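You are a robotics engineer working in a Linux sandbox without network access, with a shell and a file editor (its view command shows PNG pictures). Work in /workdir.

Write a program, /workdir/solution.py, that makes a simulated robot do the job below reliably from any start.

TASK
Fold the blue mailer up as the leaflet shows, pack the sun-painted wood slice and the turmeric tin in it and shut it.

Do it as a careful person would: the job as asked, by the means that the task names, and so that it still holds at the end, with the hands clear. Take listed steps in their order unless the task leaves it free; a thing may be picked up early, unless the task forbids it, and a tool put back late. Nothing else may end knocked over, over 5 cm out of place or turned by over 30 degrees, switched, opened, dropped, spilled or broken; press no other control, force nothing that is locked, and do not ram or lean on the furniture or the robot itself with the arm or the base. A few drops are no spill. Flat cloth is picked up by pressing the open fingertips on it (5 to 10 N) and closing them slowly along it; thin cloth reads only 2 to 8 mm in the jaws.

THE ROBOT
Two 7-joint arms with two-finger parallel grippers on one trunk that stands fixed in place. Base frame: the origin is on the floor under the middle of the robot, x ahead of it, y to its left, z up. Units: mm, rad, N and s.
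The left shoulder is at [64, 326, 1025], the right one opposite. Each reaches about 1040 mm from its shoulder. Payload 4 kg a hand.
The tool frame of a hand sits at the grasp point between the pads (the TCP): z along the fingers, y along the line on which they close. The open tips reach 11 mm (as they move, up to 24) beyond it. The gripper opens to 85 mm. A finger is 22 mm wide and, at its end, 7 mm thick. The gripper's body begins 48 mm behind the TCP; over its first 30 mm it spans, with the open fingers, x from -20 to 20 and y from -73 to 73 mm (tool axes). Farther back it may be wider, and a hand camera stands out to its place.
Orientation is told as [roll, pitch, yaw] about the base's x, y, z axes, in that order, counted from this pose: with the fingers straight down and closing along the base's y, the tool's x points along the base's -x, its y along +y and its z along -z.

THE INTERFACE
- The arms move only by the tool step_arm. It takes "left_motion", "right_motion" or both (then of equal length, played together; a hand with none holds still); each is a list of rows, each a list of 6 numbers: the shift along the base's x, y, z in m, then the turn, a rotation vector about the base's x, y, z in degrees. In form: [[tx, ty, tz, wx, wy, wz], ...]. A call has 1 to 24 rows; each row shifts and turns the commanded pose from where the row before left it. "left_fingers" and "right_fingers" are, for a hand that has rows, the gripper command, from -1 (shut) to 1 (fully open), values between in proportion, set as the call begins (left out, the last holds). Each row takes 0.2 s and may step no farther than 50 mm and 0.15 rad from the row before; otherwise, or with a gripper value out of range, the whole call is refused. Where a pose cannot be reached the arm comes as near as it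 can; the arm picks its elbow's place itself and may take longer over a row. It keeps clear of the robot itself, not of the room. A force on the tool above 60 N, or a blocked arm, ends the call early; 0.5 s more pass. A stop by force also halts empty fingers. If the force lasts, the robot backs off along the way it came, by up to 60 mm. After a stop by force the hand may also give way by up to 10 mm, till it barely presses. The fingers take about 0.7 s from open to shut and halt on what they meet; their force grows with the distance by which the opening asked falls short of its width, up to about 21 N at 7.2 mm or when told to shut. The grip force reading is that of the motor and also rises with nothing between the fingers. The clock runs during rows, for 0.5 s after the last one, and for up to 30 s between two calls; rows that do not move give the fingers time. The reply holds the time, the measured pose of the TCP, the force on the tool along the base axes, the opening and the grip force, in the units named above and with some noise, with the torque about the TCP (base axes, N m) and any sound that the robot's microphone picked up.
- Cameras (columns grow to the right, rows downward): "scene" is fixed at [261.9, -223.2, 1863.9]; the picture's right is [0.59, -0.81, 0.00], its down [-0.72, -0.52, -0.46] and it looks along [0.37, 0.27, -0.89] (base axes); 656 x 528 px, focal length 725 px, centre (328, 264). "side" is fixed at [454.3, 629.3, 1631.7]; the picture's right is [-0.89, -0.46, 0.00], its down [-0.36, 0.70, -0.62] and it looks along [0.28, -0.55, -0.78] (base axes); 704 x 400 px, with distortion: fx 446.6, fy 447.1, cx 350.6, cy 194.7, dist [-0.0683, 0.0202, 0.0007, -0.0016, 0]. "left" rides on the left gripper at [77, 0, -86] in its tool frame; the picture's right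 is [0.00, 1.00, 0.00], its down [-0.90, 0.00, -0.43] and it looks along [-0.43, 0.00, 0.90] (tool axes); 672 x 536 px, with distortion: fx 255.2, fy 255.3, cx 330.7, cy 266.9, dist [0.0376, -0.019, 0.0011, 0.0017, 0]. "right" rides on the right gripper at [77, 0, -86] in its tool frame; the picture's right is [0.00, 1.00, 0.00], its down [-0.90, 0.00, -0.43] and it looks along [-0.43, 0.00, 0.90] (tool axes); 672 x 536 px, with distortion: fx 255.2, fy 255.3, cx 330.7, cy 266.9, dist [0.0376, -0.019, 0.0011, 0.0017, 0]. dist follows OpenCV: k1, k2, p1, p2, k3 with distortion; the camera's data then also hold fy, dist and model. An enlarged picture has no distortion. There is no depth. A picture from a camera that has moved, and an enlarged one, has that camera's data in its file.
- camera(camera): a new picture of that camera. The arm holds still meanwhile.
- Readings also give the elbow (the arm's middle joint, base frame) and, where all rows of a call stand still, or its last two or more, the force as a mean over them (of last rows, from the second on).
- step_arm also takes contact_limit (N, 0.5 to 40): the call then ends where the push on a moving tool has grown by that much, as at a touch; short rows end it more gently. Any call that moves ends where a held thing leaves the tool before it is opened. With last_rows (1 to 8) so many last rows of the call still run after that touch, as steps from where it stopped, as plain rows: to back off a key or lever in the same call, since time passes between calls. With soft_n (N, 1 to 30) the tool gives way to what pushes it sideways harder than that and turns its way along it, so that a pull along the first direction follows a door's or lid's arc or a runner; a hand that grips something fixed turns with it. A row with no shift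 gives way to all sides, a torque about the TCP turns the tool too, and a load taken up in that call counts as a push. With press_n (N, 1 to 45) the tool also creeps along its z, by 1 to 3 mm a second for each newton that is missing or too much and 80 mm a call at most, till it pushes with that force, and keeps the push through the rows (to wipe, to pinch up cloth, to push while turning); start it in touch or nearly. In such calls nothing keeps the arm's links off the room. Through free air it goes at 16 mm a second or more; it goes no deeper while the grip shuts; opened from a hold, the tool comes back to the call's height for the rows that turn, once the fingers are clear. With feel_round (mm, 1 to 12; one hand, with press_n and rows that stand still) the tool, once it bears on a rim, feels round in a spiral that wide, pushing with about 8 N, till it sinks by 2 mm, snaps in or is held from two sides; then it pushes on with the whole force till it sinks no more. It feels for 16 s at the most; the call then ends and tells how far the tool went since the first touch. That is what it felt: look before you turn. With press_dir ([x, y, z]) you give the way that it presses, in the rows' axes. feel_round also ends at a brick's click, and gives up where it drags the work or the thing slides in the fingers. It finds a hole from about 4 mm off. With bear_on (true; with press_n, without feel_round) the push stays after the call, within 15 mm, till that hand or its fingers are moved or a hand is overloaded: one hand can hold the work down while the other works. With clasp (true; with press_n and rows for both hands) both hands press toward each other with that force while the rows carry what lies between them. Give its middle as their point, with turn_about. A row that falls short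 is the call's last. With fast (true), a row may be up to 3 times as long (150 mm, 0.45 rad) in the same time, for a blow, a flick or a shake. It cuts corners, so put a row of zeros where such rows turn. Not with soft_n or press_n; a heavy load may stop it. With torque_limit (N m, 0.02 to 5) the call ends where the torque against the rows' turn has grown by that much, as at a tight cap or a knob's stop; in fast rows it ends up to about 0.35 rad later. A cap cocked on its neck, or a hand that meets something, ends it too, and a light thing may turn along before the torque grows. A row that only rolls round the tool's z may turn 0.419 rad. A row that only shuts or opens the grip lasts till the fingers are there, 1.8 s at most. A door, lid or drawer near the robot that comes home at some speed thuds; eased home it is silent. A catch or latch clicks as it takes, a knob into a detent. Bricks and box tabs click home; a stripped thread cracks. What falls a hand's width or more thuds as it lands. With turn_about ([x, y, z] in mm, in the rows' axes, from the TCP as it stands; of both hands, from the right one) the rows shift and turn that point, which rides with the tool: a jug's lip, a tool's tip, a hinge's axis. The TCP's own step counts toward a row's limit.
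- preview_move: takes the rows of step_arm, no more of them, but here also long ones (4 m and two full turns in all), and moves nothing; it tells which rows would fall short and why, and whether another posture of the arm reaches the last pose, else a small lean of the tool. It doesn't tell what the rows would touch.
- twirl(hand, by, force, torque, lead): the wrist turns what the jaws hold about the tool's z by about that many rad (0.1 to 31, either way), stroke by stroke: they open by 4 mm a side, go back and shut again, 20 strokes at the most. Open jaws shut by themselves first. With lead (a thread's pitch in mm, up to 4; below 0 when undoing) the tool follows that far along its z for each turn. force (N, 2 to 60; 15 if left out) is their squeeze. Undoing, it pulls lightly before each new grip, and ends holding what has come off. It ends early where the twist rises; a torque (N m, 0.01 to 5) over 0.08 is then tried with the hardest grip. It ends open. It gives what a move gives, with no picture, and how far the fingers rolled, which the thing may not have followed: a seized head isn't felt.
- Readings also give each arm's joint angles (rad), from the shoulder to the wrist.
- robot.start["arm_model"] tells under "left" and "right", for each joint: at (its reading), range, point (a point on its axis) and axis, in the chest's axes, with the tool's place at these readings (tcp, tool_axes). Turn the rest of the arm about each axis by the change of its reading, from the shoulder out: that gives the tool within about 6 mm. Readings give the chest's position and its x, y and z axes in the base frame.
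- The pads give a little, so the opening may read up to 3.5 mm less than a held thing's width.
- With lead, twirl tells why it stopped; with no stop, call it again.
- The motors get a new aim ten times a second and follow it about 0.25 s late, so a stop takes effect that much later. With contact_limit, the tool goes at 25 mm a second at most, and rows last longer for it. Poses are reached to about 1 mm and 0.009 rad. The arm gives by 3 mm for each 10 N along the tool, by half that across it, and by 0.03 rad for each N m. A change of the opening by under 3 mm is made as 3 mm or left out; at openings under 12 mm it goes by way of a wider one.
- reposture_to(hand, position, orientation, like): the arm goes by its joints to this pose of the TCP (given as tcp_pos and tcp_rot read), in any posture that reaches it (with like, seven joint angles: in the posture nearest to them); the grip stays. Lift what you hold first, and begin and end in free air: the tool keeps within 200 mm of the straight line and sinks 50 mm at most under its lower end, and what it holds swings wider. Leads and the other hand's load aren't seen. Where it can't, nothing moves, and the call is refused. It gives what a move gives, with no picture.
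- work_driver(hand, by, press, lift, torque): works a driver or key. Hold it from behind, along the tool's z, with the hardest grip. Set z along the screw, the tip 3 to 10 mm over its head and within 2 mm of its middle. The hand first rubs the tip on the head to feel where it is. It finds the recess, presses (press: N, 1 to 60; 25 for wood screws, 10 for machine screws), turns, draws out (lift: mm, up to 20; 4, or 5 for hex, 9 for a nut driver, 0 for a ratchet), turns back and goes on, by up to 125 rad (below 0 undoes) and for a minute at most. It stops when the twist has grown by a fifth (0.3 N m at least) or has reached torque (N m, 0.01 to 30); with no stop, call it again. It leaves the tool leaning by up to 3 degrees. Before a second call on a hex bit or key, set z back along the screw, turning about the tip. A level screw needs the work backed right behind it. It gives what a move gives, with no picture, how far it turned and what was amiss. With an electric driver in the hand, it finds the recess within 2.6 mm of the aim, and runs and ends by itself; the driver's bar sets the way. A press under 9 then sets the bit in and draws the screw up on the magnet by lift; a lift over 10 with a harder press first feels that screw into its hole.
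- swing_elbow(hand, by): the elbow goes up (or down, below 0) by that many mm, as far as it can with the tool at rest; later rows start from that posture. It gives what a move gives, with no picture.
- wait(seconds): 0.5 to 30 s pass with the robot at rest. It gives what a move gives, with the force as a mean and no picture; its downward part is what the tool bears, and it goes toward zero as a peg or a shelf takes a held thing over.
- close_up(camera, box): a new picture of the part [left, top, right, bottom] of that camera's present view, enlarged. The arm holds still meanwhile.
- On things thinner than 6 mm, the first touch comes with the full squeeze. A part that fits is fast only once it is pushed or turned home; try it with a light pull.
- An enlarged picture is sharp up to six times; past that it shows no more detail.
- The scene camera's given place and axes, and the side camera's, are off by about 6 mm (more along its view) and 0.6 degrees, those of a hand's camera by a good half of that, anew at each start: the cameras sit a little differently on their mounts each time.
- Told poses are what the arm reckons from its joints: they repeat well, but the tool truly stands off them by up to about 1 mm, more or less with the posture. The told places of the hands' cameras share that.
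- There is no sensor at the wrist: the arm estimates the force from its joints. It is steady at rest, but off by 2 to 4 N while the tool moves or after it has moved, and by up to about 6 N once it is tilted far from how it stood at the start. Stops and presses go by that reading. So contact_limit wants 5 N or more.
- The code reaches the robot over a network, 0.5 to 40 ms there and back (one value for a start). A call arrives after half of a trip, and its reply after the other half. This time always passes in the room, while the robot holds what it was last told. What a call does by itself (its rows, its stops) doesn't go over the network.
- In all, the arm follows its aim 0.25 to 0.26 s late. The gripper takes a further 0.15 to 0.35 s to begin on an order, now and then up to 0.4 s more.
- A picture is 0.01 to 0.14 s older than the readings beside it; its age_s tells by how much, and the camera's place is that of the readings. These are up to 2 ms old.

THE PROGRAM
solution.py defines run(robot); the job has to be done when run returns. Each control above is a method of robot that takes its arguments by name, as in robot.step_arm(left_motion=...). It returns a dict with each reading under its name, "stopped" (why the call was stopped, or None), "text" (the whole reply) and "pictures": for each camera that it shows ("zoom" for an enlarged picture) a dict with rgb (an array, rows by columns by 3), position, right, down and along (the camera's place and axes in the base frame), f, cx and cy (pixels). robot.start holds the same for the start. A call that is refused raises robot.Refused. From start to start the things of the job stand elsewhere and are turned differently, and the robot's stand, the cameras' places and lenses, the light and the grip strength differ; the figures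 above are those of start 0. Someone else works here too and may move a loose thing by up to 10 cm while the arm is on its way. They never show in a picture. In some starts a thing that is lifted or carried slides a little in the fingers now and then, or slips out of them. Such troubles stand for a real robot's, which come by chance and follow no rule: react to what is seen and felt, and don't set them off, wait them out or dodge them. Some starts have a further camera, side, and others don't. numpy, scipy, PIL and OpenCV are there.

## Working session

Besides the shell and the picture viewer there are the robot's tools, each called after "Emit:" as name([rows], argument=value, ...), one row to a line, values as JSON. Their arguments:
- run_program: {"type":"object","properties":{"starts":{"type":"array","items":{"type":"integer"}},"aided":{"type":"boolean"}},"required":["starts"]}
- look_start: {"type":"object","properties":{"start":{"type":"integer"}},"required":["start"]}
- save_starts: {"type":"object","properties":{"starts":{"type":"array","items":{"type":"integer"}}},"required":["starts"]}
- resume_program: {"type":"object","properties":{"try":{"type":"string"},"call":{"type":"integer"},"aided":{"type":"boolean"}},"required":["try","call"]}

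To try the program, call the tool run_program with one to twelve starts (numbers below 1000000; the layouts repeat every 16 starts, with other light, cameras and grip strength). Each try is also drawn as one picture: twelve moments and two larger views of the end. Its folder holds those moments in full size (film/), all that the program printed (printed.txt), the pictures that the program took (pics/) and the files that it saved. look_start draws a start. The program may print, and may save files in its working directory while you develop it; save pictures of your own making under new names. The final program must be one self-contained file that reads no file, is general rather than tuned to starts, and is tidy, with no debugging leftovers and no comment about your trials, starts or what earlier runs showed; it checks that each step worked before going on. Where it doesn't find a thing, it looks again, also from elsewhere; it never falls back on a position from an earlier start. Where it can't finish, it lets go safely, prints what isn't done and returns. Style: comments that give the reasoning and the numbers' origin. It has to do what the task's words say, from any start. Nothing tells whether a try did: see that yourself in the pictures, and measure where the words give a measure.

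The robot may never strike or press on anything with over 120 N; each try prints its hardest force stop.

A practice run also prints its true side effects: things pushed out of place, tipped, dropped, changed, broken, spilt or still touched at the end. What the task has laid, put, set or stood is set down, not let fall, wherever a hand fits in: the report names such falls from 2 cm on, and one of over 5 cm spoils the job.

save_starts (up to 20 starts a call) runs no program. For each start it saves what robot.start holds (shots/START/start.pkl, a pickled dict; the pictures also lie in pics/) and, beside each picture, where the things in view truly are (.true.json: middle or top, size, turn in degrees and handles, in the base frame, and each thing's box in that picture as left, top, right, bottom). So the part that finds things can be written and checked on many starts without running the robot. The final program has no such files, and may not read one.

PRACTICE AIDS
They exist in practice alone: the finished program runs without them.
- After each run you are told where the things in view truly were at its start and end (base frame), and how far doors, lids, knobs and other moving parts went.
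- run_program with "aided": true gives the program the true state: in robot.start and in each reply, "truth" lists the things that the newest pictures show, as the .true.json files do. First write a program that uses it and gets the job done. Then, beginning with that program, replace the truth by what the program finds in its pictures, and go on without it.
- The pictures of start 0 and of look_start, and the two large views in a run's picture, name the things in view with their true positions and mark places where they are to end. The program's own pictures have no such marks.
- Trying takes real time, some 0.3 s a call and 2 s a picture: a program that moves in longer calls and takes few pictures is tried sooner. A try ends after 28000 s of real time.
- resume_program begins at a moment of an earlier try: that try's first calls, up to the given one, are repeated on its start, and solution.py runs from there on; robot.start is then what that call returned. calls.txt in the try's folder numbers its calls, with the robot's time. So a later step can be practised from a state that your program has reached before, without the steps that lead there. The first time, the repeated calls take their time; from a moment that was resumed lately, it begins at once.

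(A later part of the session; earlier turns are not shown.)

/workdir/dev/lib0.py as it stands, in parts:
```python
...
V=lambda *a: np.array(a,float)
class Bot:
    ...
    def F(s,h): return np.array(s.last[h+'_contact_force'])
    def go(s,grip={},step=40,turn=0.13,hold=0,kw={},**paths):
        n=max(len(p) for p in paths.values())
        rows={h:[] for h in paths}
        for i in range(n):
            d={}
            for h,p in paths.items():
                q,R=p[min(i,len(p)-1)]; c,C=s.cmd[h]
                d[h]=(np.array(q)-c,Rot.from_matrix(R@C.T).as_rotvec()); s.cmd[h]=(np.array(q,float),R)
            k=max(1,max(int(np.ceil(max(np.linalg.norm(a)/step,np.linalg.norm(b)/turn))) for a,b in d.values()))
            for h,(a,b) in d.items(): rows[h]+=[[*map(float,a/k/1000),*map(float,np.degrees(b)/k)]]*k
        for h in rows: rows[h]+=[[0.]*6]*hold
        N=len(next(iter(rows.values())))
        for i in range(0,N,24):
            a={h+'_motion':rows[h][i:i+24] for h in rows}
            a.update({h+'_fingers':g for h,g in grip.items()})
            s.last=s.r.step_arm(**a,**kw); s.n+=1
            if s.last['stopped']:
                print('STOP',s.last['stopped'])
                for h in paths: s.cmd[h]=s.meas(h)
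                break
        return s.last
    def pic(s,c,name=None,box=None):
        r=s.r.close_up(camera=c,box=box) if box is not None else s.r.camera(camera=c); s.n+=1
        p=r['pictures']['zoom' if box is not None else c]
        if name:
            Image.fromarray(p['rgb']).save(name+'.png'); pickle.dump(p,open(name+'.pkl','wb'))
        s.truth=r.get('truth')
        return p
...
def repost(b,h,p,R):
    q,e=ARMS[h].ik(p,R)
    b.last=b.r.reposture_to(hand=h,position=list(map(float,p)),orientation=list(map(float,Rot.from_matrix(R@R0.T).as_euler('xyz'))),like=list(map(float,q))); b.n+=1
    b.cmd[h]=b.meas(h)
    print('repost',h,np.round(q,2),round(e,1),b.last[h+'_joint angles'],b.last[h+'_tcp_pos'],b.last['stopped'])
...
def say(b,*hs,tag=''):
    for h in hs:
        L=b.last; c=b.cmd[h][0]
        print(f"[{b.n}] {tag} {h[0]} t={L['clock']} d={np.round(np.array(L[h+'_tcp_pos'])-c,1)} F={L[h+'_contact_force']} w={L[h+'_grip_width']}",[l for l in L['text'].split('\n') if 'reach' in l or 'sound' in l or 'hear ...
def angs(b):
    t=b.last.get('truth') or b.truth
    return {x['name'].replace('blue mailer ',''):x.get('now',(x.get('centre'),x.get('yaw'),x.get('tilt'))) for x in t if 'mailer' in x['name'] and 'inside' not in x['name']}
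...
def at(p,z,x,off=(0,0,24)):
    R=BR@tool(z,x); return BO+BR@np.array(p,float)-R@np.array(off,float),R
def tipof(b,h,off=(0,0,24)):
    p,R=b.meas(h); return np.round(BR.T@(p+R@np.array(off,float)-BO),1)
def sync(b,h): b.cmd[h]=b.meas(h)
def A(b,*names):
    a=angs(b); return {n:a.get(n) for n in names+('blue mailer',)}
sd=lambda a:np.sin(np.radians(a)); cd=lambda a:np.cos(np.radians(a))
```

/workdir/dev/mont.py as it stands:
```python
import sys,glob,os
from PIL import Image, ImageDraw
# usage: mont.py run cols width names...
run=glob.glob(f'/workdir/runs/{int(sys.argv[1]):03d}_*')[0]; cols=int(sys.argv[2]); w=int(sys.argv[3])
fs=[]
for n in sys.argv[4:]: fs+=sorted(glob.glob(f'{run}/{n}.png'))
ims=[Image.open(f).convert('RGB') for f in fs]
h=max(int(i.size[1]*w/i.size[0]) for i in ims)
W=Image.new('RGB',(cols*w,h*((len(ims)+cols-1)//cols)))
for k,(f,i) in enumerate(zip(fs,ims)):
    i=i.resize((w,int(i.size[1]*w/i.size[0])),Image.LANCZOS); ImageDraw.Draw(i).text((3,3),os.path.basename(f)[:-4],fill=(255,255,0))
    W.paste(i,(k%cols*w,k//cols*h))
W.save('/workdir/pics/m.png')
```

```bash
cd /workdir && head -40 runs/007_start0/printed.txt | cut -c1-260; python3 dev/mont.py 7 2 672 l10 l90
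```

```text
repost right [ 0.15  0.87 -0.2   1.17 -0.32  1.02 -0.11] 0.0 [0.141, 0.866, -0.225, 1.178, -0.291, 1.009, -0.12] [637.6, -50.9, 881.1] None
[2]  r t=8.9 d=[-0.4 -0.   0. ] F=[-0.3, -0.2, -1.8] w=0.0 []
STOP stopped in row 1 (right hand): the force on the tool changed by as much as was asked; the commanded pose now lies on the row's line, as far along as the tool got
[3]  r t=10.1 d=[0. 0. 0.] F=[-0.6, 0.2, -0.5] w=0.0 []
[ 14.9 -50.1   7.8]
clock: 10.1
left_tcp_pos: [464.7, 282.6, 1080.1]
left_tcp_rot: [0.0, -0.002, 0.004]
left_contact_force: [1.8, 1.6, 0.2]
left_moment: [-0.36, 0.36, 0.06]
left_grip_width: 85.3
left_grip_force: 0.2
left_joint angles: [2.363, -0.77, 1.384, 1.511, 0.768, 1.742, 2.251]
left_elbow: [272.9, 525.0, 1331.0]
right_tcp_pos: [638.0, -57.4, 766.5]
right_tcp_rot: [-0.44, -0.005, -3.124]
right_contact_force: [-0.6, 0.2, -0.5]
right_moment: [-0.01, -0.03, -0.01]
right_grip_width: 0.0
right_grip_force: 16.9
right_joint angles: [0.113, 1.033, -0.246, 1.248, -0.305, 0.806, -0.012]
right_elbow: [419.1, -295.0, 1242.0]
right joints allow a turn about the tool's z of: [3.491, -3.84]
chest position: [-0.0, -0.0, 1024.8]
chest axes: [[1.0, 0.0, 0.0], [0.0, 1.0, 0.0], [0.0, 0.0, 1.0]]
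stopped in row 1 (right hand): the force on the tool changed by as much as was asked; the commanded pose now lies on the row's line, as far along as the tool got
[4]  r t=11.8 d=[ 0.4 -0.1 -1.2] F=[-6.5, -3.1, 15.3] w=0.0 []
[ 15.3 -50.1   6.7]
repost left [ 0.56  0.62  0.01  1.53 -0.01  0.99 -0.56] 0.0 [0.569, 0.627, 0.028, 1.524, -0.019, 0.995, -0.548] [492.2, 61.8, 883.8] None
[6]  l t=22.2 d=[-0.7  0.3 -0.1] F=[2.1, 2.4, -0.2] w=0.0 []
STOP stopped in row 1 (left hand): the force on the tool changed by as much as was asked; the commanded pose now lies on the row's line, as far along as the tool got
[7]  l t=23.4 d=[0. 0. 0.] F=[0.6, 0.7, 1.5] w=0.0 []
[-118.5   55.4   -0.5]
[8]  l t=24.6 d=[ 0.3 -0.1 -0.3] F=[0.8, 0.7, 1.0] w=0.0 []
[-117.8   55.     0.4]
[9] -112 l t=25.7 d=[ 0.1 -0.4  0.1] F=[1.1, 0.9, -0.1] w=0.0 []
{'front wall': 0.0, 'blue mailer': ([624.0, 12.0, 741.0], -89.0, 0)}
[10] -111 l t=26.8 d=[-0.  -0.6 -0.8] F=[0.7, 0.2, 0.9] w=0.0 []
{'front wall': 0.0, 'blue mailer': ([624.0, 12.0, 741.0], -89.0, 0)}
[11] -110 l t=27.9 d=[ 0.6 -0.  -0.4] F=[-0.7, 0.2, 0.4] w=0.0 []
```

View /workdir/pics/m.png

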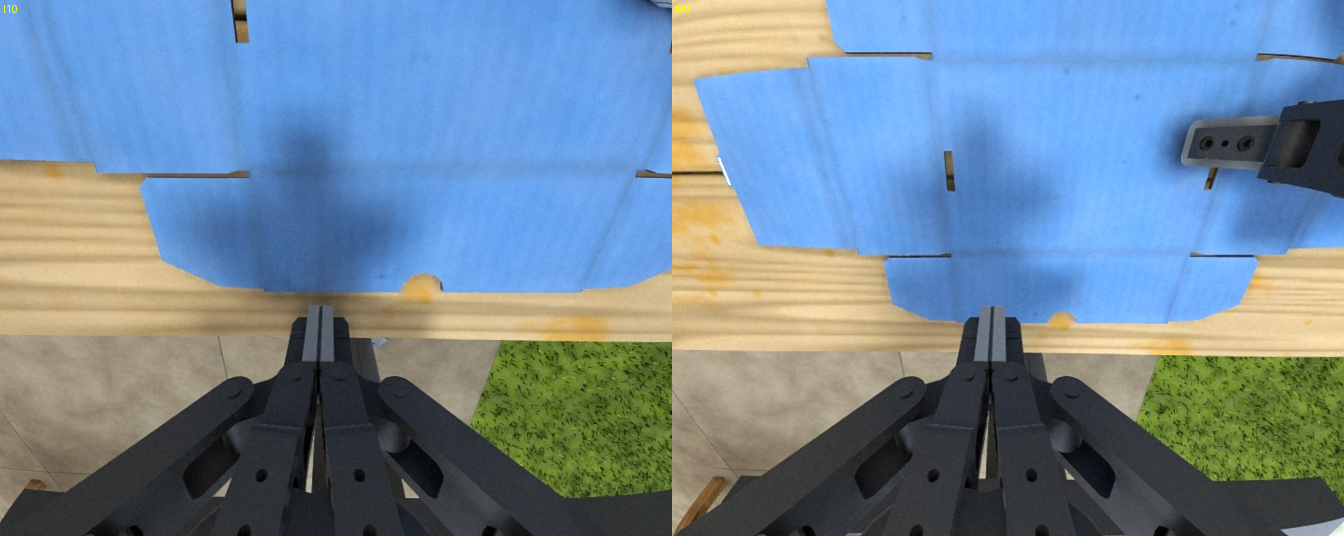

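```bash
cd /workdir && python3 - <<'E'
s=open('dev/lib0.py').read()
s=s.replace("print('STOP',s.last['stopped'])","print('STOP',s.last['stopped'][:70])")
open('dev/lib0.py','w').write(s)
E
cat > dev/e1.py <<'E'
def run(robot):
    b=Bot(robot)
    zr=(0,sd(25),-cd(25)); zl=(0,0,-1); X=(1,0,0); Y=(0,1,0); o=(-11,0,24)
    repost(b,'right',*at((0,-55,120),zr,Y))
    b.go(right=[at((0,-55,8),zr,Y,o)],grip={'right':-1},hold=2); say(b,'right')
    b.go(right=[at((0,-55,2.5),zr,Y,o)],step=2,hold=2); say(b,'right'); print(tipof(b,'right',o),A(b))
    b.go(right=[b.cmd['right']],hold=5,kw=dict(press_n=15,press_dir=[0,0,-1],bear_on=True)); say(b,'right'); print(tipof(b,'right',o),A(b))
    off=(11,0,24)
    repost(b,'left',*at((-118,60,120),zl,X,off))
    b.go(left=[at((-118,60,8),zl,X,off)],grip={'left':-1},hold=2); say(b,'left')
    b.go(left=[at((-115,60,0.3),zl,X,off)],hold=2,step=3); say(b,'left'); print(tipof(b,'left',off))
    for u in np.arange(-111,-100,.7):
        b.go(left=[at((u,60,0.3),zl,X,off)],hold=2); say(b,'left',tag=round(u,1)); print(A(b,'front wall'))
        if b.F('left')[0]<-4: break
    L=-51.5-u
    for a in (3,6,10,15,20,30,45,60,75,90):
        b.go(left=[at((-51.5-L*cd(a),60,0.3+L*sd(a)),zl,X,off)],hold=2,step=3); say(b,'left',tag=a); print(A(b,'front wall'))
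        if a in(10,45,90): b.pic('left',f'l{a}');b.pic('right',f'r{a}')
    b.go(left=[at((-110,60,58),zl,X,off)],hold=2,step=10); print(A(b,'front wall'))
    b.last=robot.wait(seconds=10); b.pic('left','lrel2'); print(A(b,'front wall'))
E
cat dev/lib0.py dev/e1.py > solution.py
```

```text
(no output)
```

Emit:
run_program(starts=[0], aided=true)

```text
start 0: the program ran to its end; ended at 76 s after 42 calls; force stops 0; side effects: gift box is still touched; picture: runs/008_start0/film.png
truly, at the start (base frame, mm): blue mailer middle [622.0, 9.0, 741.0], turned -89.0 degrees; sun-painted wood slice middle [696.0, 347.0, 748.0], turned -61.0 degrees; blue mailer inside top [626.0, 9.0, 743.0], turned -89.0 degrees; turmeric tin middle [814.0, -197.0, 748.0], turned -102.0 degrees; blue mailer left inner wall middle [619.0, 186.0, 741.0], turned to -0.0 degrees (shut 90.0, open 0.0); blue mailer left front ear middle [541.0, 110.0, 741.0], turned to -0.0 degrees (shut 90.0, open 0.0); blue mailer left wall top middle [620.0, 154.0, 741.0], turned to -0.0 degrees (shut 90.0, open 0.0); blue mailer left outer wall middle [620.0, 122.0, 741.0], turned to -0.0 degrees (shut 90.0, open 0.0); blue mailer front wall middle [541.0, 7.0, 741.0], turned to 0.0 degrees (shut 90.0, open 0.0); blue mailer left back ear middle [700.0, 112.0, 741.0], turned to 0.0 degrees (shut 90.0, open 0.0)
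truly, at the end (base frame, mm): blue mailer middle [628.0, 10.0, 741.0], turned -92.0 degrees; sun-painted wood slice middle [696.0, 347.0, 748.0], turned -61.0 degrees; blue mailer inside top [632.0, 9.0, 743.0], turned -92.0 degrees; turmeric tin middle [814.0, -197.0, 748.0], turned -102.0 degrees; blue mailer right outer wall middle [625.0, -103.0, 741.0], turned to 0.0 degrees (shut 90.0, open 0.0); blue mailer right wall top middle [624.0, -136.0, 742.0], turned to -0.0 degrees (shut 90.0, open 0.0); blue mailer right front ear middle [546.0, -91.0, 742.0], turned to 0.0 degrees (shut 90.0, open 0.0); blue mailer right back ear middle [705.0, -95.0, 742.0], turned to 0.0 degrees (shut 90.0, open 0.0); blue mailer front wall middle [548.0, 12.0, 742.0], turned to 0.8 degrees (shut 90.0, open 0.0); blue mailer back wall middle [709.0, 7.0, 741.0], turned to 0.0 degrees (shut 90.0, open 0.0); blue mailer left front ear middle [552.0, 114.0, 742.0], turned to 0.3 degrees (shut 90.0, open 0.0); blue mailer right inner wall middle [623.0, -168.0, 742.0], turned to -0.0 degrees (shut 90.0, open 0.0); blue mailer left outer wall middle [632.0, 123.0, 742.0], turned to 0.2 degrees (shut 90.0, open 0.0); blue mailer right lid wing middle [786.0, -89.0, 741.0], turned to 0.0 degrees (shut 90.0, open 0.0); blue mailer lid middle [789.0, 5.0, 742.0], turned to -0.0 degrees (shut 90.0, open 0.0); blue mailer left back ear middle [711.0, 110.0, 742.0], turned to -0.0 degrees (shut 90.0, open 0.0)
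truly, parts that move: blue mailer left inner wall turns from 90 (shut) to 0 (open) degrees: -0 at the start, -0 to -0 on the way, -0 at the end; blue mailer left front ear turns from 90 (shut) to 0 (open) degrees: -0 at the start, -0 to 0.3 on the way, 0.3 at the end; blue mailer left wall top turns from 90 (shut) to 0 (open) degrees: -0 at the start, -0 to -0 on the way, -0 at the end; blue mailer left outer wall turns from 90 (shut) to 0 (open) degrees: -0 at the start, -0 to 0.2 on the way, 0.2 at the end; blue mailer front wall turns from 90 (shut) to 0 (open) degrees: 0 at the start, 0 to 0.8 on the way, 0.8 at the end; blue mailer left back ear turns from 90 (shut) to 0 (open) degrees: 0 at the start, 0 to 0 on the way, -0 at the end; blue mailer right outer wall turns from 90 (shut) to 0 (open) degrees: -0 at the start, -0 to -0 on the way, 0 at the end; blue mailer right wall top turns from 90 (shut) to 0 (open) degrees: -0 at the start, -0 to -0 on the way, -0 at the end
1.0, 1.1] w=0.0 []
{'front wall': 0.0, 'blue mailer': ([625.0, 9.0, 741.0], -90.0, 0)}
[17] -104.7 l t=39.8 d=[-0.5  0.   0.2] F=[-1.7, 0.4, 1.9] w=0.0 []
{'front wall': 0.0, 'blue mailer': ([625.0, 9.0, 741.0], -90.0, 0)}
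[18] -104.0 l t=40.9 d=[-0.1  0.4  0.4] F=[-2.3, 1.2, 2.2] w=0.0 []
{'front wall': 0.1, 'blue mailer': ([626.0, 9.0, 741.0], -90.0, 0)}
[19] -103.3 l t=42.1 d=[-0.7  0.5  0.4] F=[-2.1, 1.1, 2.1] w=0.0 []
{'front wall': 0.1, 'blue mailer': ([626.0, 9.0, 741.0], -91.0, 0)}
[20] -102.6 l t=43.2 d=[-0.7  0.3  0.3] F=[-2.2, 0.8, 1.7] w=0.0 []
{'front wall': 0.1, 'blue mailer': ([627.0, 9.0, 741.0], -91.0, 0)}
[21] -101.9 l t=44.3 d=[-0.6  0.5  0.5] F=[-2.0, -0.1, 2.0] w=0.0 []
{'front wall': 0.0, 'blue mailer': ([627.0, 9.0, 741.0], -91.0, 0)}
[22] -101.2 l t=45.4 d=[-1.1  0.6  0.5] F=[-1.8, 0.0, 1.9] w=0.0 []
{'front wall': 0.0, 'blue mailer': ([627.0, 9.0, 741.0], -91.0, 0)}
[23] -100.5 l t=46.6 d=[-0.3 -0.1  0.2] F=[-2.3, 1.3, 2.0] w=0.0 []
{'front wall': 0.0, 'blue mailer': ([628.0, 9.0, 741.0], -92.0, 0)}
[24] 3 l t=47.7 d=[-0.3  0.6  0.1] F=[-1.2, 0.4, 0.0] w=0.0 []
{'front wall': 0.8, 'blue mailer': ([628.0, 9.0, 741.0], -92.0, 0)}
[25] 6 l t=48.8 d=[ 0.4  0.2 -0. ] F=[0.6, 0.4, -0.2] w=0.0 []
{'front wall': 0.8, 'blue mailer': ([628.0, 10.0, 741.0], -92.0, 0)}
[26] 10 l t=50.2 d=[0.4 0.4 0.3] F=[1.5, 0.7, -0.3] w=0.0 []
{'front wall': 0.8, 'blue mailer': ([628.0, 10.0, 741.0], -92.0, 0)}
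[29] 15 l t=52.0 d=[0.1 0.5 0.4] F=[2.0, -0.5, -0.4] w=0.0 []
{'front wall': 0.8, 'blue mailer': ([628.0, 10.0, 741.0], -92.0, 0)}
[30] 20 l t=53.4 d=[-0.1  0.7 -0.3] F=[1.7, 0.4, -0.2] w=0.0 []
{'front wall': 0.8, 'blue mailer': ([628.0, 10.0, 741.0], -92.0, 0)}
[31] 30 l t=54.9 d=[0.3 0.8 0.1] F=[-0.3, 1.1, -0.9] w=0.0 []
{'front wall': 0.8, 'blue mailer': ([628.0, 10.0, 741.0], -92.0, 0)}
[32] 45 l t=56.8 d=[ 0.4  0.3 -0. ] F=[1.0, 1.1, 1.1] w=0.0 []
{'front wall': 0.8, 'blue mailer': ([628.0, 10.0, 741.0], -92.0, 0)}
[35] 60 l t=59.2 d=[ 0.   0.2 -0.2] F=[-0.6, -0.2, -1.3] w=0.0 []
{'front wall': 0.8, 'blue mailer': ([628.0, 10.0, 741.0], -92.0, 0)}
[36] 75 l t=61.2 d=[ 0.6 -0.   0.4] F=[0.2, 2.8, -0.5] w=0.0 []
{'front wall': 0.8, 'blue mailer': ([628.0, 10.0, 741.0], -92.0, 0)}
[37] 90 l t=63.1 d=[ 0.4 -0.2  0.6] F=[0.2, -0.7, -0.2] w=0.0 []
{'front wall': 0.8, 'blue mailer': ([628.0, 10.0, 741.0], -92.0, 0)}
{'front wall': 0.8, 'blue mailer': ([628.0, 10.0, 741.0], -92.0, 0)}
{'front wall': 0.8, 'blue mailer': ([628.0, 10.0, 741.0], -92.0, 0)}
```

```bash
cd /workdir && head -24 runs/008_start0/printed.txt | cut -c1-200; python3 dev/mont.py 8 2 672 l10 r10
```

```text
repost right [ 0.11  0.84 -0.27  1.25 -0.27  0.97  1.45] 0.0 [0.108, 0.84, -0.272, 1.246, -0.267, 0.972, 1.44] [623.0, -56.5, 881.6] None
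[2]  r t=13.4 d=[-0.3  0.4 -0.3] F=[-1.0, 0.1, -1.1] w=0.0 []
[3]  r t=14.9 d=[-0.2  0.4  0.5] F=[-0.4, 0.6, -0.9] w=0.0 []
[ -0.2 -54.6   3. ] {'blue mailer': ([622.0, 9.0, 741.0], -89.0, 0)}
[4]  r t=16.6 d=[-0.2  0.5 -0. ] F=[-7.0, -2.7, 15.4] w=0.0 []
[ -0.1 -54.5   2.5] {'blue mailer': ([622.0, 9.0, 741.0], -89.0, 0)}
repost left [ 0.55  0.62  0.01  1.54 -0.01  0.98 -0.55] 0.0 [0.571, 0.62, 0.037, 1.538, -0.019, 0.986, -0.543] [491.7, 66.6, 883.9] None
[6]  l t=27.0 d=[-0.2  0.6  0.2] F=[0.5, 1.4, -0.5] w=0.0 []
[7]  l t=28.5 d=[0.  0.8 0.5] F=[0.4, 1.2, 1.8] w=0.0 []
[-115.    60.6    0.8]
[8] -111.0 l t=29.6 d=[-0.1  0.6  0. ] F=[-0.5, 0.3, -0.5] w=0.0 []
{'front wall': 0.0, 'blue mailer': ([622.0, 9.0, 741.0], -89.0, 0)}
[9] -110.3 l t=30.8 d=[0.1 0.3 0.3] F=[-0.3, 1.3, -0.8] w=0.0 []
{'front wall': 0.0, 'blue mailer': ([622.0, 9.0, 741.0], -89.0, 0)}
[10] -109.6 l t=31.9 d=[0.1 0.9 0.7] F=[-0.4, 1.4, -0.4] w=0.0 []
{'front wall': 0.0, 'blue mailer': ([623.0, 9.0, 741.0], -89.0, 0)}
[11] -108.9 l t=33.0 d=[ 0.2  0.6 -0.2] F=[-1.1, 1.3, 0.1] w=0.0 []
{'front wall': 0.0, 'blue mailer': ([623.0, 9.0, 741.0], -89.0, 0)}
[12] -108.2 l t=34.1 d=[ 0.2  0.9 -0.1] F=[-1.4, 2.4, 0.3] w=0.0 []
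{'front wall': 0.0, 'blue mailer': ([623.0, 9.0, 741.0], -89.0, 0)}
[13] -107.5 l t=35.3 d=[-0.4  0.6 -0.1] F=[-1.2, 2.2, 0.3] w=0.0 []
{'front wall': 0.0, 'blue mailer': ([623.0, 9.0, 741.0], -89.0, 0)}
[14] -106.8 l t=36.4 d=[-0.4  0.4  0.1] F=[-1.3, 2.1, 0.0] w=0.0 []
{'front wall': 0.0, 'blue mailer': ([624.0, 9.0, 741.0], -90.0, 0)}
```

View /workdir/pics/m.png

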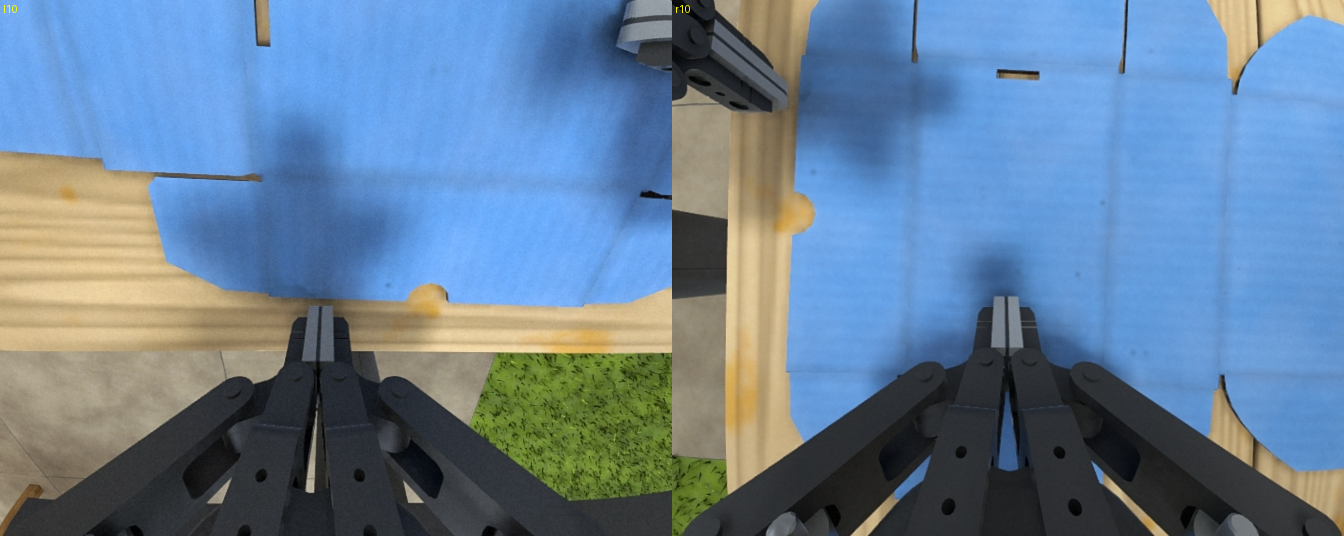

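```bash
cd /workdir && cat >> dev/lib0.py <<'E'
def reach(w): return 24-13*(max(w,0)/85)**2.6
def GW(w): return float(np.clip(w/42.5-1,-1,1))
def fix(b,h,pose,**k):
    sync(b,h); b.go(**{h:[pose]},**k)
def st(b,h,tag,*names):
    a=angs(b); m=a.get('blue mailer'); L=b.last
    print(f"[{b.n}] {tag} d={np.round(np.array(L[h+'_tcp_pos'])-b.cmd[h][0],1)} F={L[h+'_contact_force']}",[a.get(n) for n in names],m and (m[0],m[1],m[2]),*[l[:120] for l in L['text'].split('\n') if 'reach' in l or 'sound' in l or 'hear' in l or 'clear' in l or 'click' in l])
E
cat > dev/e1.py <<'E'
def run(robot):
    b=Bot(robot); N=('front wall','left front ear')
    zr=(0,sd(30),-cd(30)); zl=(0,-sd(15),-cd(15)); X=(1,0,0); Y=(0,1,0); o=(-11,0,reach(68))
    repost(b,'right',*at((0,-45,120),zr,Y))
    b.go(right=[at((0,-45,10),zr,Y,o)],grip={'right':GW(68)},hold=2); say(b,'right')
    b.go(right=[b.cmd['right']],hold=10,kw=dict(press_n=25,press_dir=[0,0,-1],bear_on=True)); say(b,'right'); print(tipof(b,'right',o),A(b))
    off=(11,-6.5,24)
    repost(b,'left',*at((-118,45,120),zl,X,off))
    b.go(left=[at((-118,45,8),zl,X,off)],grip={'left':-1},hold=2); say(b,'left')
    b.go(left=[at((-115,45,0),zl,X,off)],hold=2,step=3); say(b,'left'); print(tipof(b,'left',off))
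    for u in np.arange(-111,-104,.7):
        b.go(left=[at((u,45,0),zl,X,off)],hold=2); st(b,'left',round(u,1),*N)
        if b.F('left')[0]<-5: break
    L=-51.5-u
    for a in (3,6,10,15,20,30,45,60,75,90):
        b.go(left=[at((-51.5-L*cd(a),45,L*sd(a)),zl,X,off)],hold=2,step=3); st(b,'left',a,*N)
        if a in(10,45,90): b.pic('left',f'l{a}');b.pic('right',f'r{a}')
    b.go(left=[at((-110,45,58),zl,X,off)],hold=2,step=10); st(b,'left','rel',*N)
    b.last=robot.wait(seconds=10); b.pic('left','lrel2'); st(b,'left','rel',*N)
E
cat dev/lib0.py dev/e1.py > solution.py
```

```text
(no output)
```

Emit:
run_program(starts=[0], aided=true)

```text
start 0: the program ran to its end; ended at 69 s after 35 calls; force stops 0; side effects: gift box is still touched; picture: runs/009_start0/film.png
truly, at the start (base frame, mm): blue mailer middle [622.0, 9.0, 741.0], turned -89.0 degrees; sun-painted wood slice middle [696.0, 347.0, 748.0], turned -61.0 degrees; blue mailer inside top [626.0, 9.0, 743.0], turned -89.0 degrees; turmeric tin middle [814.0, -197.0, 748.0], turned -102.0 degrees; blue mailer left inner wall middle [619.0, 186.0, 741.0], turned to -0.0 degrees (shut 90.0, open 0.0); blue mailer left front ear middle [541.0, 110.0, 741.0], turned to -0.0 degrees (shut 90.0, open 0.0); blue mailer left wall top middle [620.0, 154.0, 741.0], turned to -0.0 degrees (shut 90.0, open 0.0); blue mailer left outer wall middle [620.0, 122.0, 741.0], turned to -0.0 degrees (shut 90.0, open 0.0); blue mailer front wall middle [541.0, 7.0, 741.0], turned to 0.0 degrees (shut 90.0, open 0.0); blue mailer left back ear middle [700.0, 112.0, 741.0], turned to 0.0 degrees (shut 90.0, open 0.0)
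truly, at the end (base frame, mm): blue mailer middle [625.0, 9.0, 741.0], turned -90.0 degrees; sun-painted wood slice middle [696.0, 347.0, 748.0], turned -61.0 degrees; blue mailer inside top [629.0, 9.0, 743.0], turned -90.0 degrees; turmeric tin middle [814.0, -197.0, 748.0], turned -102.0 degrees; blue mailer right outer wall middle [626.0, -104.0, 742.0], turned to 0.5 degrees (shut 90.0, open 0.0); blue mailer front wall middle [544.0, 9.0, 742.0], turned to 0.5 degrees (shut 90.0, open 0.0); blue mailer back wall middle [706.0, 10.0, 741.0], turned to 0.0 degrees (shut 90.0, open 0.0); blue mailer right front ear middle [546.0, -93.0, 742.0], turned to 0.0 degrees (shut 90.0, open 0.0); blue mailer right back ear middle [705.0, -92.0, 742.0], turned to 0.0 degrees (shut 90.0, open 0.0); blue mailer right wall top middle [626.0, -136.0, 742.0], turned to -0.0 degrees (shut 90.0, open 0.0); blue mailer left front ear middle [545.0, 111.0, 742.0], turned to 0.0 degrees (shut 90.0, open 0.0); blue mailer right inner wall middle [626.0, -168.0, 742.0], turned to -0.0 degrees (shut 90.0, open 0.0); blue mailer left outer wall middle [624.0, 122.0, 742.0], turned to 0.2 degrees (shut 90.0, open 0.0); blue mailer left back ear middle [704.0, 112.0, 742.0], turned to -0.0 degrees (shut 90.0, open 0.0); blue mailer lid middle [785.0, 10.0, 742.0], turned to -0.0 degrees (shut 90.0, open 0.0); blue mailer right lid wing middle [786.0, -83.0, 741.0], turned to 0.0 degrees (shut 90.0, open 0.0)
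truly, parts that move: blue mailer left inner wall turns from 90 (shut) to 0 (open) degrees: -0 at the start, -0 to -0 on the way, -0 at the end; blue mailer left front ear turns from 90 (shut) to 0 (open) degrees: -0 at the start, -0 to -0 on the way, 0 at the end; blue mailer left wall top turns from 90 (shut) to 0 (open) degrees: -0 at the start, -0 to -0 on the way, -0 at the end; blue mailer left outer wall turns from 90 (shut) to 0 (open) degrees: -0 at the start, -0 to 0.3 on the way, 0.2 at the end; blue mailer front wall turns from 90 (shut) to 0 (open) degrees: 0 at the start, 0 to 3.7 on the way, 0.5 at the end; blue mailer left back ear turns from 90 (shut) to 0 (open) degrees: 0 at the start, 0 to 0 on the way, -0 at the end; blue mailer right outer wall turns from 90 (shut) to 0 (open) degrees: -0 at the start, -0 to 0.6 on the way, 0.5 at the end; blue mailer right wall top turns from 90 (shut) to 0 (open) degrees: -0 at the start, -0 to -0 on the way, -0 at the end
96] [622.7, -47.8, 880.9] None
[2]  r t=13.6 d=[-0.3  0.  -0.2] F=[-0.9, 0.3, -1.2] w=68.0 []
[3]  r t=16.3 d=[ 0.9  0.7 -8.7] F=[-7.3, -3.5, 24.3] w=72.9 []
[  0.9 -44.3   1.3] {'blue mailer': ([622.0, 9.0, 741.0], -89.0, 0)}
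repost left [ 0.35  0.58 -0.12  1.66 -0.23  0.8  -0.31] 0.0 [0.354, 0.579, -0.112, 1.662, -0.241, 0.805, -0.297] [492.0, 51.7, 885.2] None
[5]  l t=26.1 d=[ 0.  -0.1  0. ] F=[1.8, 2.4, 0.0] w=0.0 []
[6]  l t=27.6 d=[-0.2  0.4 -0.3] F=[1.1, 1.0, 0.0] w=0.0 []
[-115.1   45.4   -0.2]
[7] -111.0 d=[ 0.2 -0.1  0. ] F=[0.5, 0.9, 0.3] [0.0, 0.0] ([622.0, 9.0, 741.0], -89.0, 0)
[8] -110.3 d=[-0.5 -0.1  0.1] F=[0.5, 0.8, 0.3] [0.0, 0.0] ([622.0, 9.0, 741.0], -89.0, 0)
[9] -109.6 d=[-0.3  0.2 -0.6] F=[1.1, 0.5, 0.2] [0.0, 0.0] ([622.0, 9.0, 741.0], -89.0, 0)
[10] -108.9 d=[-0.2 -0.1 -0.1] F=[1.0, 1.5, -0.2] [0.1, 0.0] ([622.0, 9.0, 741.0], -89.0, 0)
[11] -108.2 d=[-0.9 -0.1  0. ] F=[0.8, 1.5, -0.2] [0.1, 0.0] ([623.0, 9.0, 741.0], -89.0, 0)
[12] -107.5 d=[-1.4 -0.4  0.2] F=[-0.8, 2.1, -0.3] [0.1, 0.0] ([623.0, 9.0, 741.0], -89.0, 0)
[13] -106.8 d=[-1.4 -0.2  0. ] F=[-1.4, 1.6, -0.2] [0.1, 0.0] ([623.0, 9.0, 741.0], -89.0, 0)
[14] -106.1 d=[-1.9  0.   0. ] F=[-1.6, 1.6, -0.2] [0.1, 0.0] ([623.0, 9.0, 741.0], -89.0, 0)
[15] -105.4 d=[-1.8 -0.6 -0.4] F=[-2.2, 2.2, -0.1] [0.1, 0.0] ([624.0, 9.0, 741.0], -90.0, 0)
[16] -104.7 d=[-2.3 -0.4 -0.3] F=[-3.3, 2.4, 0.3] [0.3, 0.0] ([624.0, 9.0, 741.0], -90.0, 0)
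[17] 3 d=[-1.9 -0.1 -0.2] F=[-1.1, 0.4, -1.5] [1.5, 0.0] ([624.0, 9.0, 741.0], -90.0, 0)
[18] 6 d=[-2.   0.1 -0.7] F=[-0.5, -0.4, -2.1] [3.7, 0.0] ([624.0, 9.0, 741.0], -90.0, 0)
[19] 10 d=[-0.4  0.3 -0. ] F=[1.4, 0.8, -0.6] [0.5, 0.0] ([624.0, 9.0, 741.0], -90.0, 0)
[22] 15 d=[ 0.1  0.7 -0.4] F=[2.4, 1.2, -0.1] [0.5, 0.0] ([624.0, 9.0, 741.0], -90.0, 0)
[23] 20 d=[-0.1  0.1  0. ] F=[1.2, 1.3, -1.2] [0.5, 0.0] ([624.0, 9.0, 741.0], -90.0, 0)
[24] 30 d=[-0.   0.2 -0.2] F=[0.5, 0.8, -0.9] [0.5, 0.0] ([624.0, 9.0, 741.0], -90.0, 0)
[25] 45 d=[0.1 0.5 0. ] F=[1.8, 0.0, -1.6] [0.5, 0.0] ([625.0, 9.0, 741.0], -90.0, 0)
[28] 60 d=[-0.5 -0.2  0.1] F=[1.0, -0.3, -0.3] [0.5, 0.0] ([625.0, 9.0, 741.0], -90.0, 0)
[29] 75 d=[ 0.2 -0.5  0.2] F=[-0.5, 0.0, -0.5] [0.5, 0.0] ([625.0, 9.0, 741.0], -90.0, 0)
[30] 90 d=[0.3 0.  0.7] F=[0.1, 0.8, -0.3] [0.5, 0.0] ([625.0, 9.0, 741.0], -90.0, 0)
[33] rel d=[0.7 0.3 0.2] F=[3.1, -0.4, -0.1] [0.5, 0.0] ([625.0, 9.0, 741.0], -90.0, 0)
[34] rel d=[0.7 0.3 0.1] F=[3.1, -0.2, -0.2] [0.5, 0.0] ([625.0, 9.0, 741.0], -90.0, 0)
```

```bash
cd /workdir && cat > dev/e1.py <<'E'
def run(robot):
    b=Bot(robot); N=('front wall','left front ear')
    zr=(0,sd(30),-cd(30)); zl=(0,-sd(15),-cd(15)); X=(1,0,0); Y=(0,1,0); o=(-11,0,reach(68))
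    repost(b,'right',*at((0,-45,120),zr,Y))
    b.go(right=[at((0,-45,10),zr,Y,o)],grip={'right':GW(68)},hold=2); say(b,'right')
    b.go(right=[b.cmd['right']],hold=10,kw=dict(press_n=25,press_dir=[0,0,-1],bear_on=True)); say(b,'right'); print(tipof(b,'right',o),A(b))
    off=(11,-6.5,24)
    repost(b,'left',*at((-118,45,120),zl,X,off))
    b.go(left=[at((-118,45,8),zl,X,off)],grip={'left':-1},hold=2)
    b.go(left=[at((-113,45,0),zl,X,off)],hold=2,step=3); print(tipof(b,'left',off))
    P=dict(press_n=10,press_dir=[1,0,0])
    b.go(left=[b.cmd['left']],hold=8,kw=P); st(b,'left','press',*N); print(b.last['text'].split('\n')[-1], b.F('right'))
    L=61.5
    for a in (3,6,10,15,20,30):
        P=dict(press_n=10,press_dir=[cd(a),0,-sd(a)])
        b.go(left=[at((-51.5-L*cd(a),45,L*sd(a)),zl,X,off)],hold=2,step=2,kw=P); st(b,'left',a,*N); print(tipof(b,'left',off),b.F('right'))
    b.pic('right','r30')
    for a in (45,60,75,90):
        b.go(left=[at((-51.5-L*cd(a),45,L*sd(a)),zl,X,off)],hold=2,step=3); st(b,'left',a,*N); print(tipof(b,'left',off))
    b.pic('right','r90')
    for u in (-56,-60,-65,-70,-75,-80,-90,-110):
        b.go(left=[at((u,45,58),zl,X,off)],hold=2,step=10); st(b,'left',u,*N)
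    b.last=robot.wait(seconds=10); b.pic('left','lrel2'); st(b,'left','rel',*N)
E
cat dev/lib0.py dev/e1.py > solution.py
```

```text
(no output)
```

Emit:
run_program(starts=[0], aided=true)

```text
start 0: the program ran to its end; ended at 68 s after 29 calls; force stops 0; side effects: gift box is still touched; picture: runs/010_start0/film.png
truly, at the start (base frame, mm): blue mailer middle [622.0, 9.0, 741.0], turned -89.0 degrees; sun-painted wood slice middle [696.0, 347.0, 748.0], turned -61.0 degrees; blue mailer inside top [626.0, 9.0, 743.0], turned -89.0 degrees; turmeric tin middle [814.0, -197.0, 748.0], turned -102.0 degrees; blue mailer left inner wall middle [619.0, 186.0, 741.0], turned to -0.0 degrees (shut 90.0, open 0.0); blue mailer left front ear middle [541.0, 110.0, 741.0], turned to -0.0 degrees (shut 90.0, open 0.0); blue mailer left wall top middle [620.0, 154.0, 741.0], turned to -0.0 degrees (shut 90.0, open 0.0); blue mailer left outer wall middle [620.0, 122.0, 741.0], turned to -0.0 degrees (shut 90.0, open 0.0); blue mailer front wall middle [541.0, 7.0, 741.0], turned to 0.0 degrees (shut 90.0, open 0.0); blue mailer left back ear middle [700.0, 112.0, 741.0], turned to 0.0 degrees (shut 90.0, open 0.0)
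truly, at the end (base frame, mm): blue mailer middle [633.0, 8.0, 741.0], turned -92.0 degrees; sun-painted wood slice middle [696.0, 347.0, 748.0], turned -61.0 degrees; blue mailer inside top [637.0, 8.0, 743.0], turned -92.0 degrees; turmeric tin middle [814.0, -197.0, 748.0], turned -102.0 degrees; blue mailer right outer wall middle [628.0, -105.0, 742.0], turned to 0.4 degrees (shut 90.0, open 0.0); blue mailer front wall middle [553.0, 11.0, 742.0], turned to 1.0 degrees (shut 90.0, open 0.0); blue mailer left outer wall middle [638.0, 121.0, 742.0], turned to 0.9 degrees (shut 90.0, open 0.0); blue mailer back wall middle [714.0, 5.0, 742.0], turned to 0.1 degrees (shut 90.0, open 0.0); blue mailer left front ear middle [558.0, 114.0, 742.0], turned to 0.4 degrees (shut 90.0, open 0.0); blue mailer right front ear middle [549.0, -91.0, 742.0], turned to 0.1 degrees (shut 90.0, open 0.0); blue mailer right back ear middle [708.0, -98.0, 742.0], turned to 0.0 degrees (shut 90.0, open 0.0); blue mailer right wall top middle [627.0, -138.0, 742.0], turned to -0.0 degrees (shut 90.0, open 0.0); blue mailer left wall top middle [639.0, 154.0, 742.0], turned to -0.1 degrees (shut 90.0, open 0.0); blue mailer left back ear middle [717.0, 107.0, 742.0], turned to 0.0 degrees (shut 90.0, open 0.0); blue mailer right inner wall middle [626.0, -170.0, 742.0], turned to -0.0 degrees (shut 90.0, open 0.0); blue mailer left inner wall middle [641.0, 186.0, 743.0], turned to -0.0 degrees (shut 90.0, open 0.0)
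truly, parts that move: blue mailer left inner wall turns from 90 (shut) to 0 (open) degrees: -0 at the start, -0 to -0 on the way, -0 at the end; blue mailer left front ear turns from 90 (shut) to 0 (open) degrees: -0 at the start, -0 to 0.4 on the way, 0.4 at the end; blue mailer left wall top turns from 90 (shut) to 0 (open) degrees: -0 at the start, -0.1 to -0 on the way, -0.1 at the end; blue mailer left outer wall turns from 90 (shut) to 0 (open) degrees: -0 at the start, -0 to 0.9 on the way, 0.9 at the end; blue mailer front wall turns from 90 (shut) to 0 (open) degrees: 0 at the start, 0 to 1 on the way, 1 at the end; blue mailer left back ear turns from 90 (shut) to 0 (open) degrees: 0 at the start, 0 to 0 on the way, 0 at the end; blue mailer right outer wall turns from 90 (shut) to 0 (open) degrees: -0 at the start, -0 to 0.7 on the way, 0.4 at the end; blue mailer right wall top turns from 90 (shut) to 0 (open) degrees: -0 at the start, -0 to -0 on the way, -0 at the end
[3]  r t=16.3 d=[ 0.9  0.7 -8.7] F=[-7.3, -3.5, 24.3] w=72.9 []
[  0.9 -44.3   1.3] {'blue mailer': ([622.0, 9.0, 741.0], -89.0, 0)}
repost left [ 0.35  0.58 -0.12  1.66 -0.23  0.8  -0.31] 0.0 [0.347, 0.579, -0.122, 1.663, -0.234, 0.801, -0.3] [492.2, 52.4, 885.3] None
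[-113.6   44.9   -0.5]
[7] press d=[13.4 -0.8 -1.2] F=[-7.9, 3.1, 2.4] [0.0, 0.4] ([630.0, 8.0, 741.0], -92.0, 0)
chest axes: [[1.0, 0.0, 0.0008], [0.0, 1.0, 0.0], [-0.0008, 0.0, 1.0]] [-5.5 -1.5 24.4]
[8] 3 d=[15.8 -1.3 -2.6] F=[-6.6, 1.2, -0.3] [0.4, 0.4] ([632.0, 8.0, 741.0], -92.0, 0)
[-97.6  43.4   0.4] [-3.7 -0.2 24.2]
[9] 6 d=[25.1 -0.1 -1.3] F=[2.9, -0.8, -0.1] [1.0, 0.4] ([633.0, 8.0, 741.0], -93.0, 0)
[-87.7  44.5   5.1] [-3.2  0.1 23.6]
[10] 10 d=[47.6 -0.1 -5.2] F=[-0.2, 0.8, 0.2] [1.0, 0.4] ([633.0, 8.0, 741.0], -93.0, 0)
[-64.6  44.2   5.4] [-3.2  0.  23.7]
[11] 15 d=[ 66.4  -0.5 -10.6] F=[0.2, 1.4, 0.9] [1.0, 0.4] ([633.0, 8.0, 741.0], -93.0, 0)
[-44.6  43.5   5.3] [-3.3  0.4 23. ]
[12] 20 d=[ 87.1  -0.7 -17.3] F=[0.6, 1.4, 0.5] [1.0, 0.4] ([633.0, 8.0, 741.0], -93.0, 0)
[-22.3  43.    3.7] [-3.4  0.2 23.7]
[13] 30 d=[110.6  -1.  -29.7] F=[-2.5, 1.0, 6.3] [1.0, 0.4] ([633.0, 8.0, 741.0], -93.0, 0)
[ 5.7 42.4  1. ] [-3.4  0.1 23.4]
[15] 45 d=[111.3  -0.3 -31.3] F=[0.6, 0.0, -0.1] [1.0, 0.4] ([633.0, 8.0, 741.0], -93.0, 0)
[16.2 43.1 12.2]
[16] 60 d=[110.6  -0.9 -31.6] F=[1.9, 0.6, 0.3] [1.0, 0.4] ([633.0, 8.0, 741.0], -93.0, 0)
[28.2 42.5 21.6]
[17] 75 d=[110.9  -1.3 -31.6] F=[0.7, 1.1, -1.6] [1.0, 0.4] ([633.0, 8.0, 741.0], -93.0, 0)
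[43.4 42.1 27.8]
[18] 90 d=[111.1  -1.4 -32.3] F=[0.8, 0.1, -1.0] [1.0, 0.4] ([633.0, 8.0, 741.0], -93.0, 0)
[59.5 42.1 29.2]
[20] -56 d=[111.4  -1.4 -31.5] F=[2.1, 0.9, 0.1] [1.0, 0.4] ([633.0, 8.0, 741.0], -93.0, 0)
[21] -60 d=[111.5  -1.3 -32.1] F=[1.3, 1.4, 0.2] [1.0, 0.4] ([633.0, 8.0, 741.0], -93.0, 0)
[22] -65 d=[111.1  -1.2 -32.4] F=[3.0, -0.4, 0.7] [1.0, 0.4] ([633.0, 8.0, 741.0], -93.0, 0)
[23] -70 d=[111.4  -1.4 -31.9] F=[3.1, -0.8, 1.1] [1.0, 0.4] ([633.0, 8.0, 741.0], -93.0, 0)
[24] -75 d=[111.2  -1.1 -32.3] F=[0.1, 1.0, -1.2] [1.0, 0.4] ([633.0, 8.0, 741.0], -92.0, 0)
[25] -80 d=[111.5  -1.6 -32. ] F=[1.5, 1.3, -0.1] [1.0, 0.4] ([633.0, 8.0, 741.0], -92.0, 0)
[26] -90 d=[111.6  -1.6 -31.8] F=[3.1, 0.9, 0.4] [1.0, 0.4] ([633.0, 8.0, 741.0], -92.0, 0)
[27] -110 d=[111.9  -1.4 -31.7] F=[2.0, 0.2, -0.6] [1.0, 0.4] ([633.0, 8.0, 741.0], -92.0, 0)
[28] rel d=[111.9  -1.3 -31.8] F=[1.9, 0.4, -0.6] [1.0, 0.4] ([633.0, 8.0, 741.0], -92.0, 0)
```

```bash
cd /workdir && head -16 $(ls -d runs/* | tail -1)/printed.txt | cut -c1-250
```

```text
repost right [ 0.06  0.85 -0.32  1.28 -0.33  0.93  1.52] 0.0 [0.045, 0.86, -0.344, 1.271, -0.314, 0.935, 1.496] [622.7, -47.8, 880.9] None
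[2]  r t=13.6 d=[-0.3  0.  -0.2] F=[-0.9, 0.3, -1.2] w=68.0 []
[3]  r t=16.3 d=[ 0.9  0.7 -8.7] F=[-7.3, -3.5, 24.3] w=72.9 []
[  0.9 -44.3   1.3] {'blue mailer': ([622.0, 9.0, 741.0], -89.0, 0)}
repost left [ 0.35  0.58 -0.12  1.66 -0.23  0.8  -0.31] 0.0 [0.347, 0.579, -0.122, 1.663, -0.234, 0.801, -0.3] [492.2, 52.4, 885.3] None
[-113.6   44.9   -0.5]
[7] press d=[13.4 -0.8 -1.2] F=[-7.9, 3.1, 2.4] [0.0, 0.4] ([630.0, 8.0, 741.0], -92.0, 0)
chest axes: [[1.0, 0.0, 0.0008], [0.0, 1.0, 0.0], [-0.0008, 0.0, 1.0]] [-5.5 -1.5 24.4]
[8] 3 d=[15.8 -1.3 -2.6] F=[-6.6, 1.2, -0.3] [0.4, 0.4] ([632.0, 8.0, 741.0], -92.0, 0)
[-97.6  43.4   0.4] [-3.7 -0.2 24.2]
[9] 6 d=[25.1 -0.1 -1.3] F=[2.9, -0.8, -0.1] [1.0, 0.4] ([633.0, 8.0, 741.0], -93.0, 0)
[-87.7  44.5   5.1] [-3.2  0.1 23.6]
[10] 10 d=[47.6 -0.1 -5.2] F=[-0.2, 0.8, 0.2] [1.0, 0.4] ([633.0, 8.0, 741.0], -93.0, 0)
[-64.6  44.2   5.4] [-3.2  0.  23.7]
[11] 15 d=[ 66.4  -0.5 -10.6] F=[0.2, 1.4, 0.9] [1.0, 0.4] ([633.0, 8.0, 741.0], -93.0, 0)
[-44.6  43.5   5.3] [-3.3  0.4 23. ]
```

```bash
cd /workdir && cat > dev/e1.py <<'E'
def run(robot):
    b=Bot(robot); N=('front wall','left front ear')
    zr=(0,0,-1); X=(1,0,0); Y=(0,1,0); o=(0,0,24)
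    def rep(tag): print(tag,b.last['clock'],tipof(b,'right'),b.F('right'),b.last['right_grip_width'],A(b))
    # finger on bare table
    repost(b,'right',*at((0,-270,120),zr,X))
    b.go(right=[at((20,-270,8),zr,X,o)],grip={'right':-1},hold=4); rep('air')
    b.go(right=[b.cmd['right']],hold=10,kw=dict(press_n=15,press_dir=[0,0,-1])); rep('pressed')
    for d in (8,8,-12,-8,-8):
        p,R=b.cmd['right']; b.go(right=[(p+V(d,0,0),R)],step=2,hold=2,kw=dict(press_n=15,press_dir=[0,0,-1])); rep('table%d'%d)
    p,R=b.cmd['right']; b.go(right=[(p+V(0,0,60),R)]); sync(b,'right')
    b.go(right=[at((0,-10,50),zr,X,o),at((0,-10,10),zr,X,o)],hold=4); rep('air')
    b.go(right=[b.cmd['right']],hold=10,kw=dict(press_n=15,press_dir=[0,0,-1])); rep('pressed')
    for d in (4,4,8,-4,-4,-4,-8,-8):
        p,R=b.cmd['right']; b.go(right=[(p+V(d,0,0),R)],step=2,hold=2,kw=dict(press_n=15,press_dir=[0,0,-1])); rep('card%d'%d)
    b.last=robot.wait(seconds=5); rep('wait')
    for d in (-40,):
        p,R=b.cmd['right']; b.go(right=[(p+V(d,0,0),R)],step=4,hold=2,kw=dict(press_n=15,press_dir=[0,0,-1])); rep('card%d'%d)
    b.pic('scene','s',[200,220,480,480])
E
cat dev/lib0.py dev/e1.py > solution.py
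```

```text
(no output)
```

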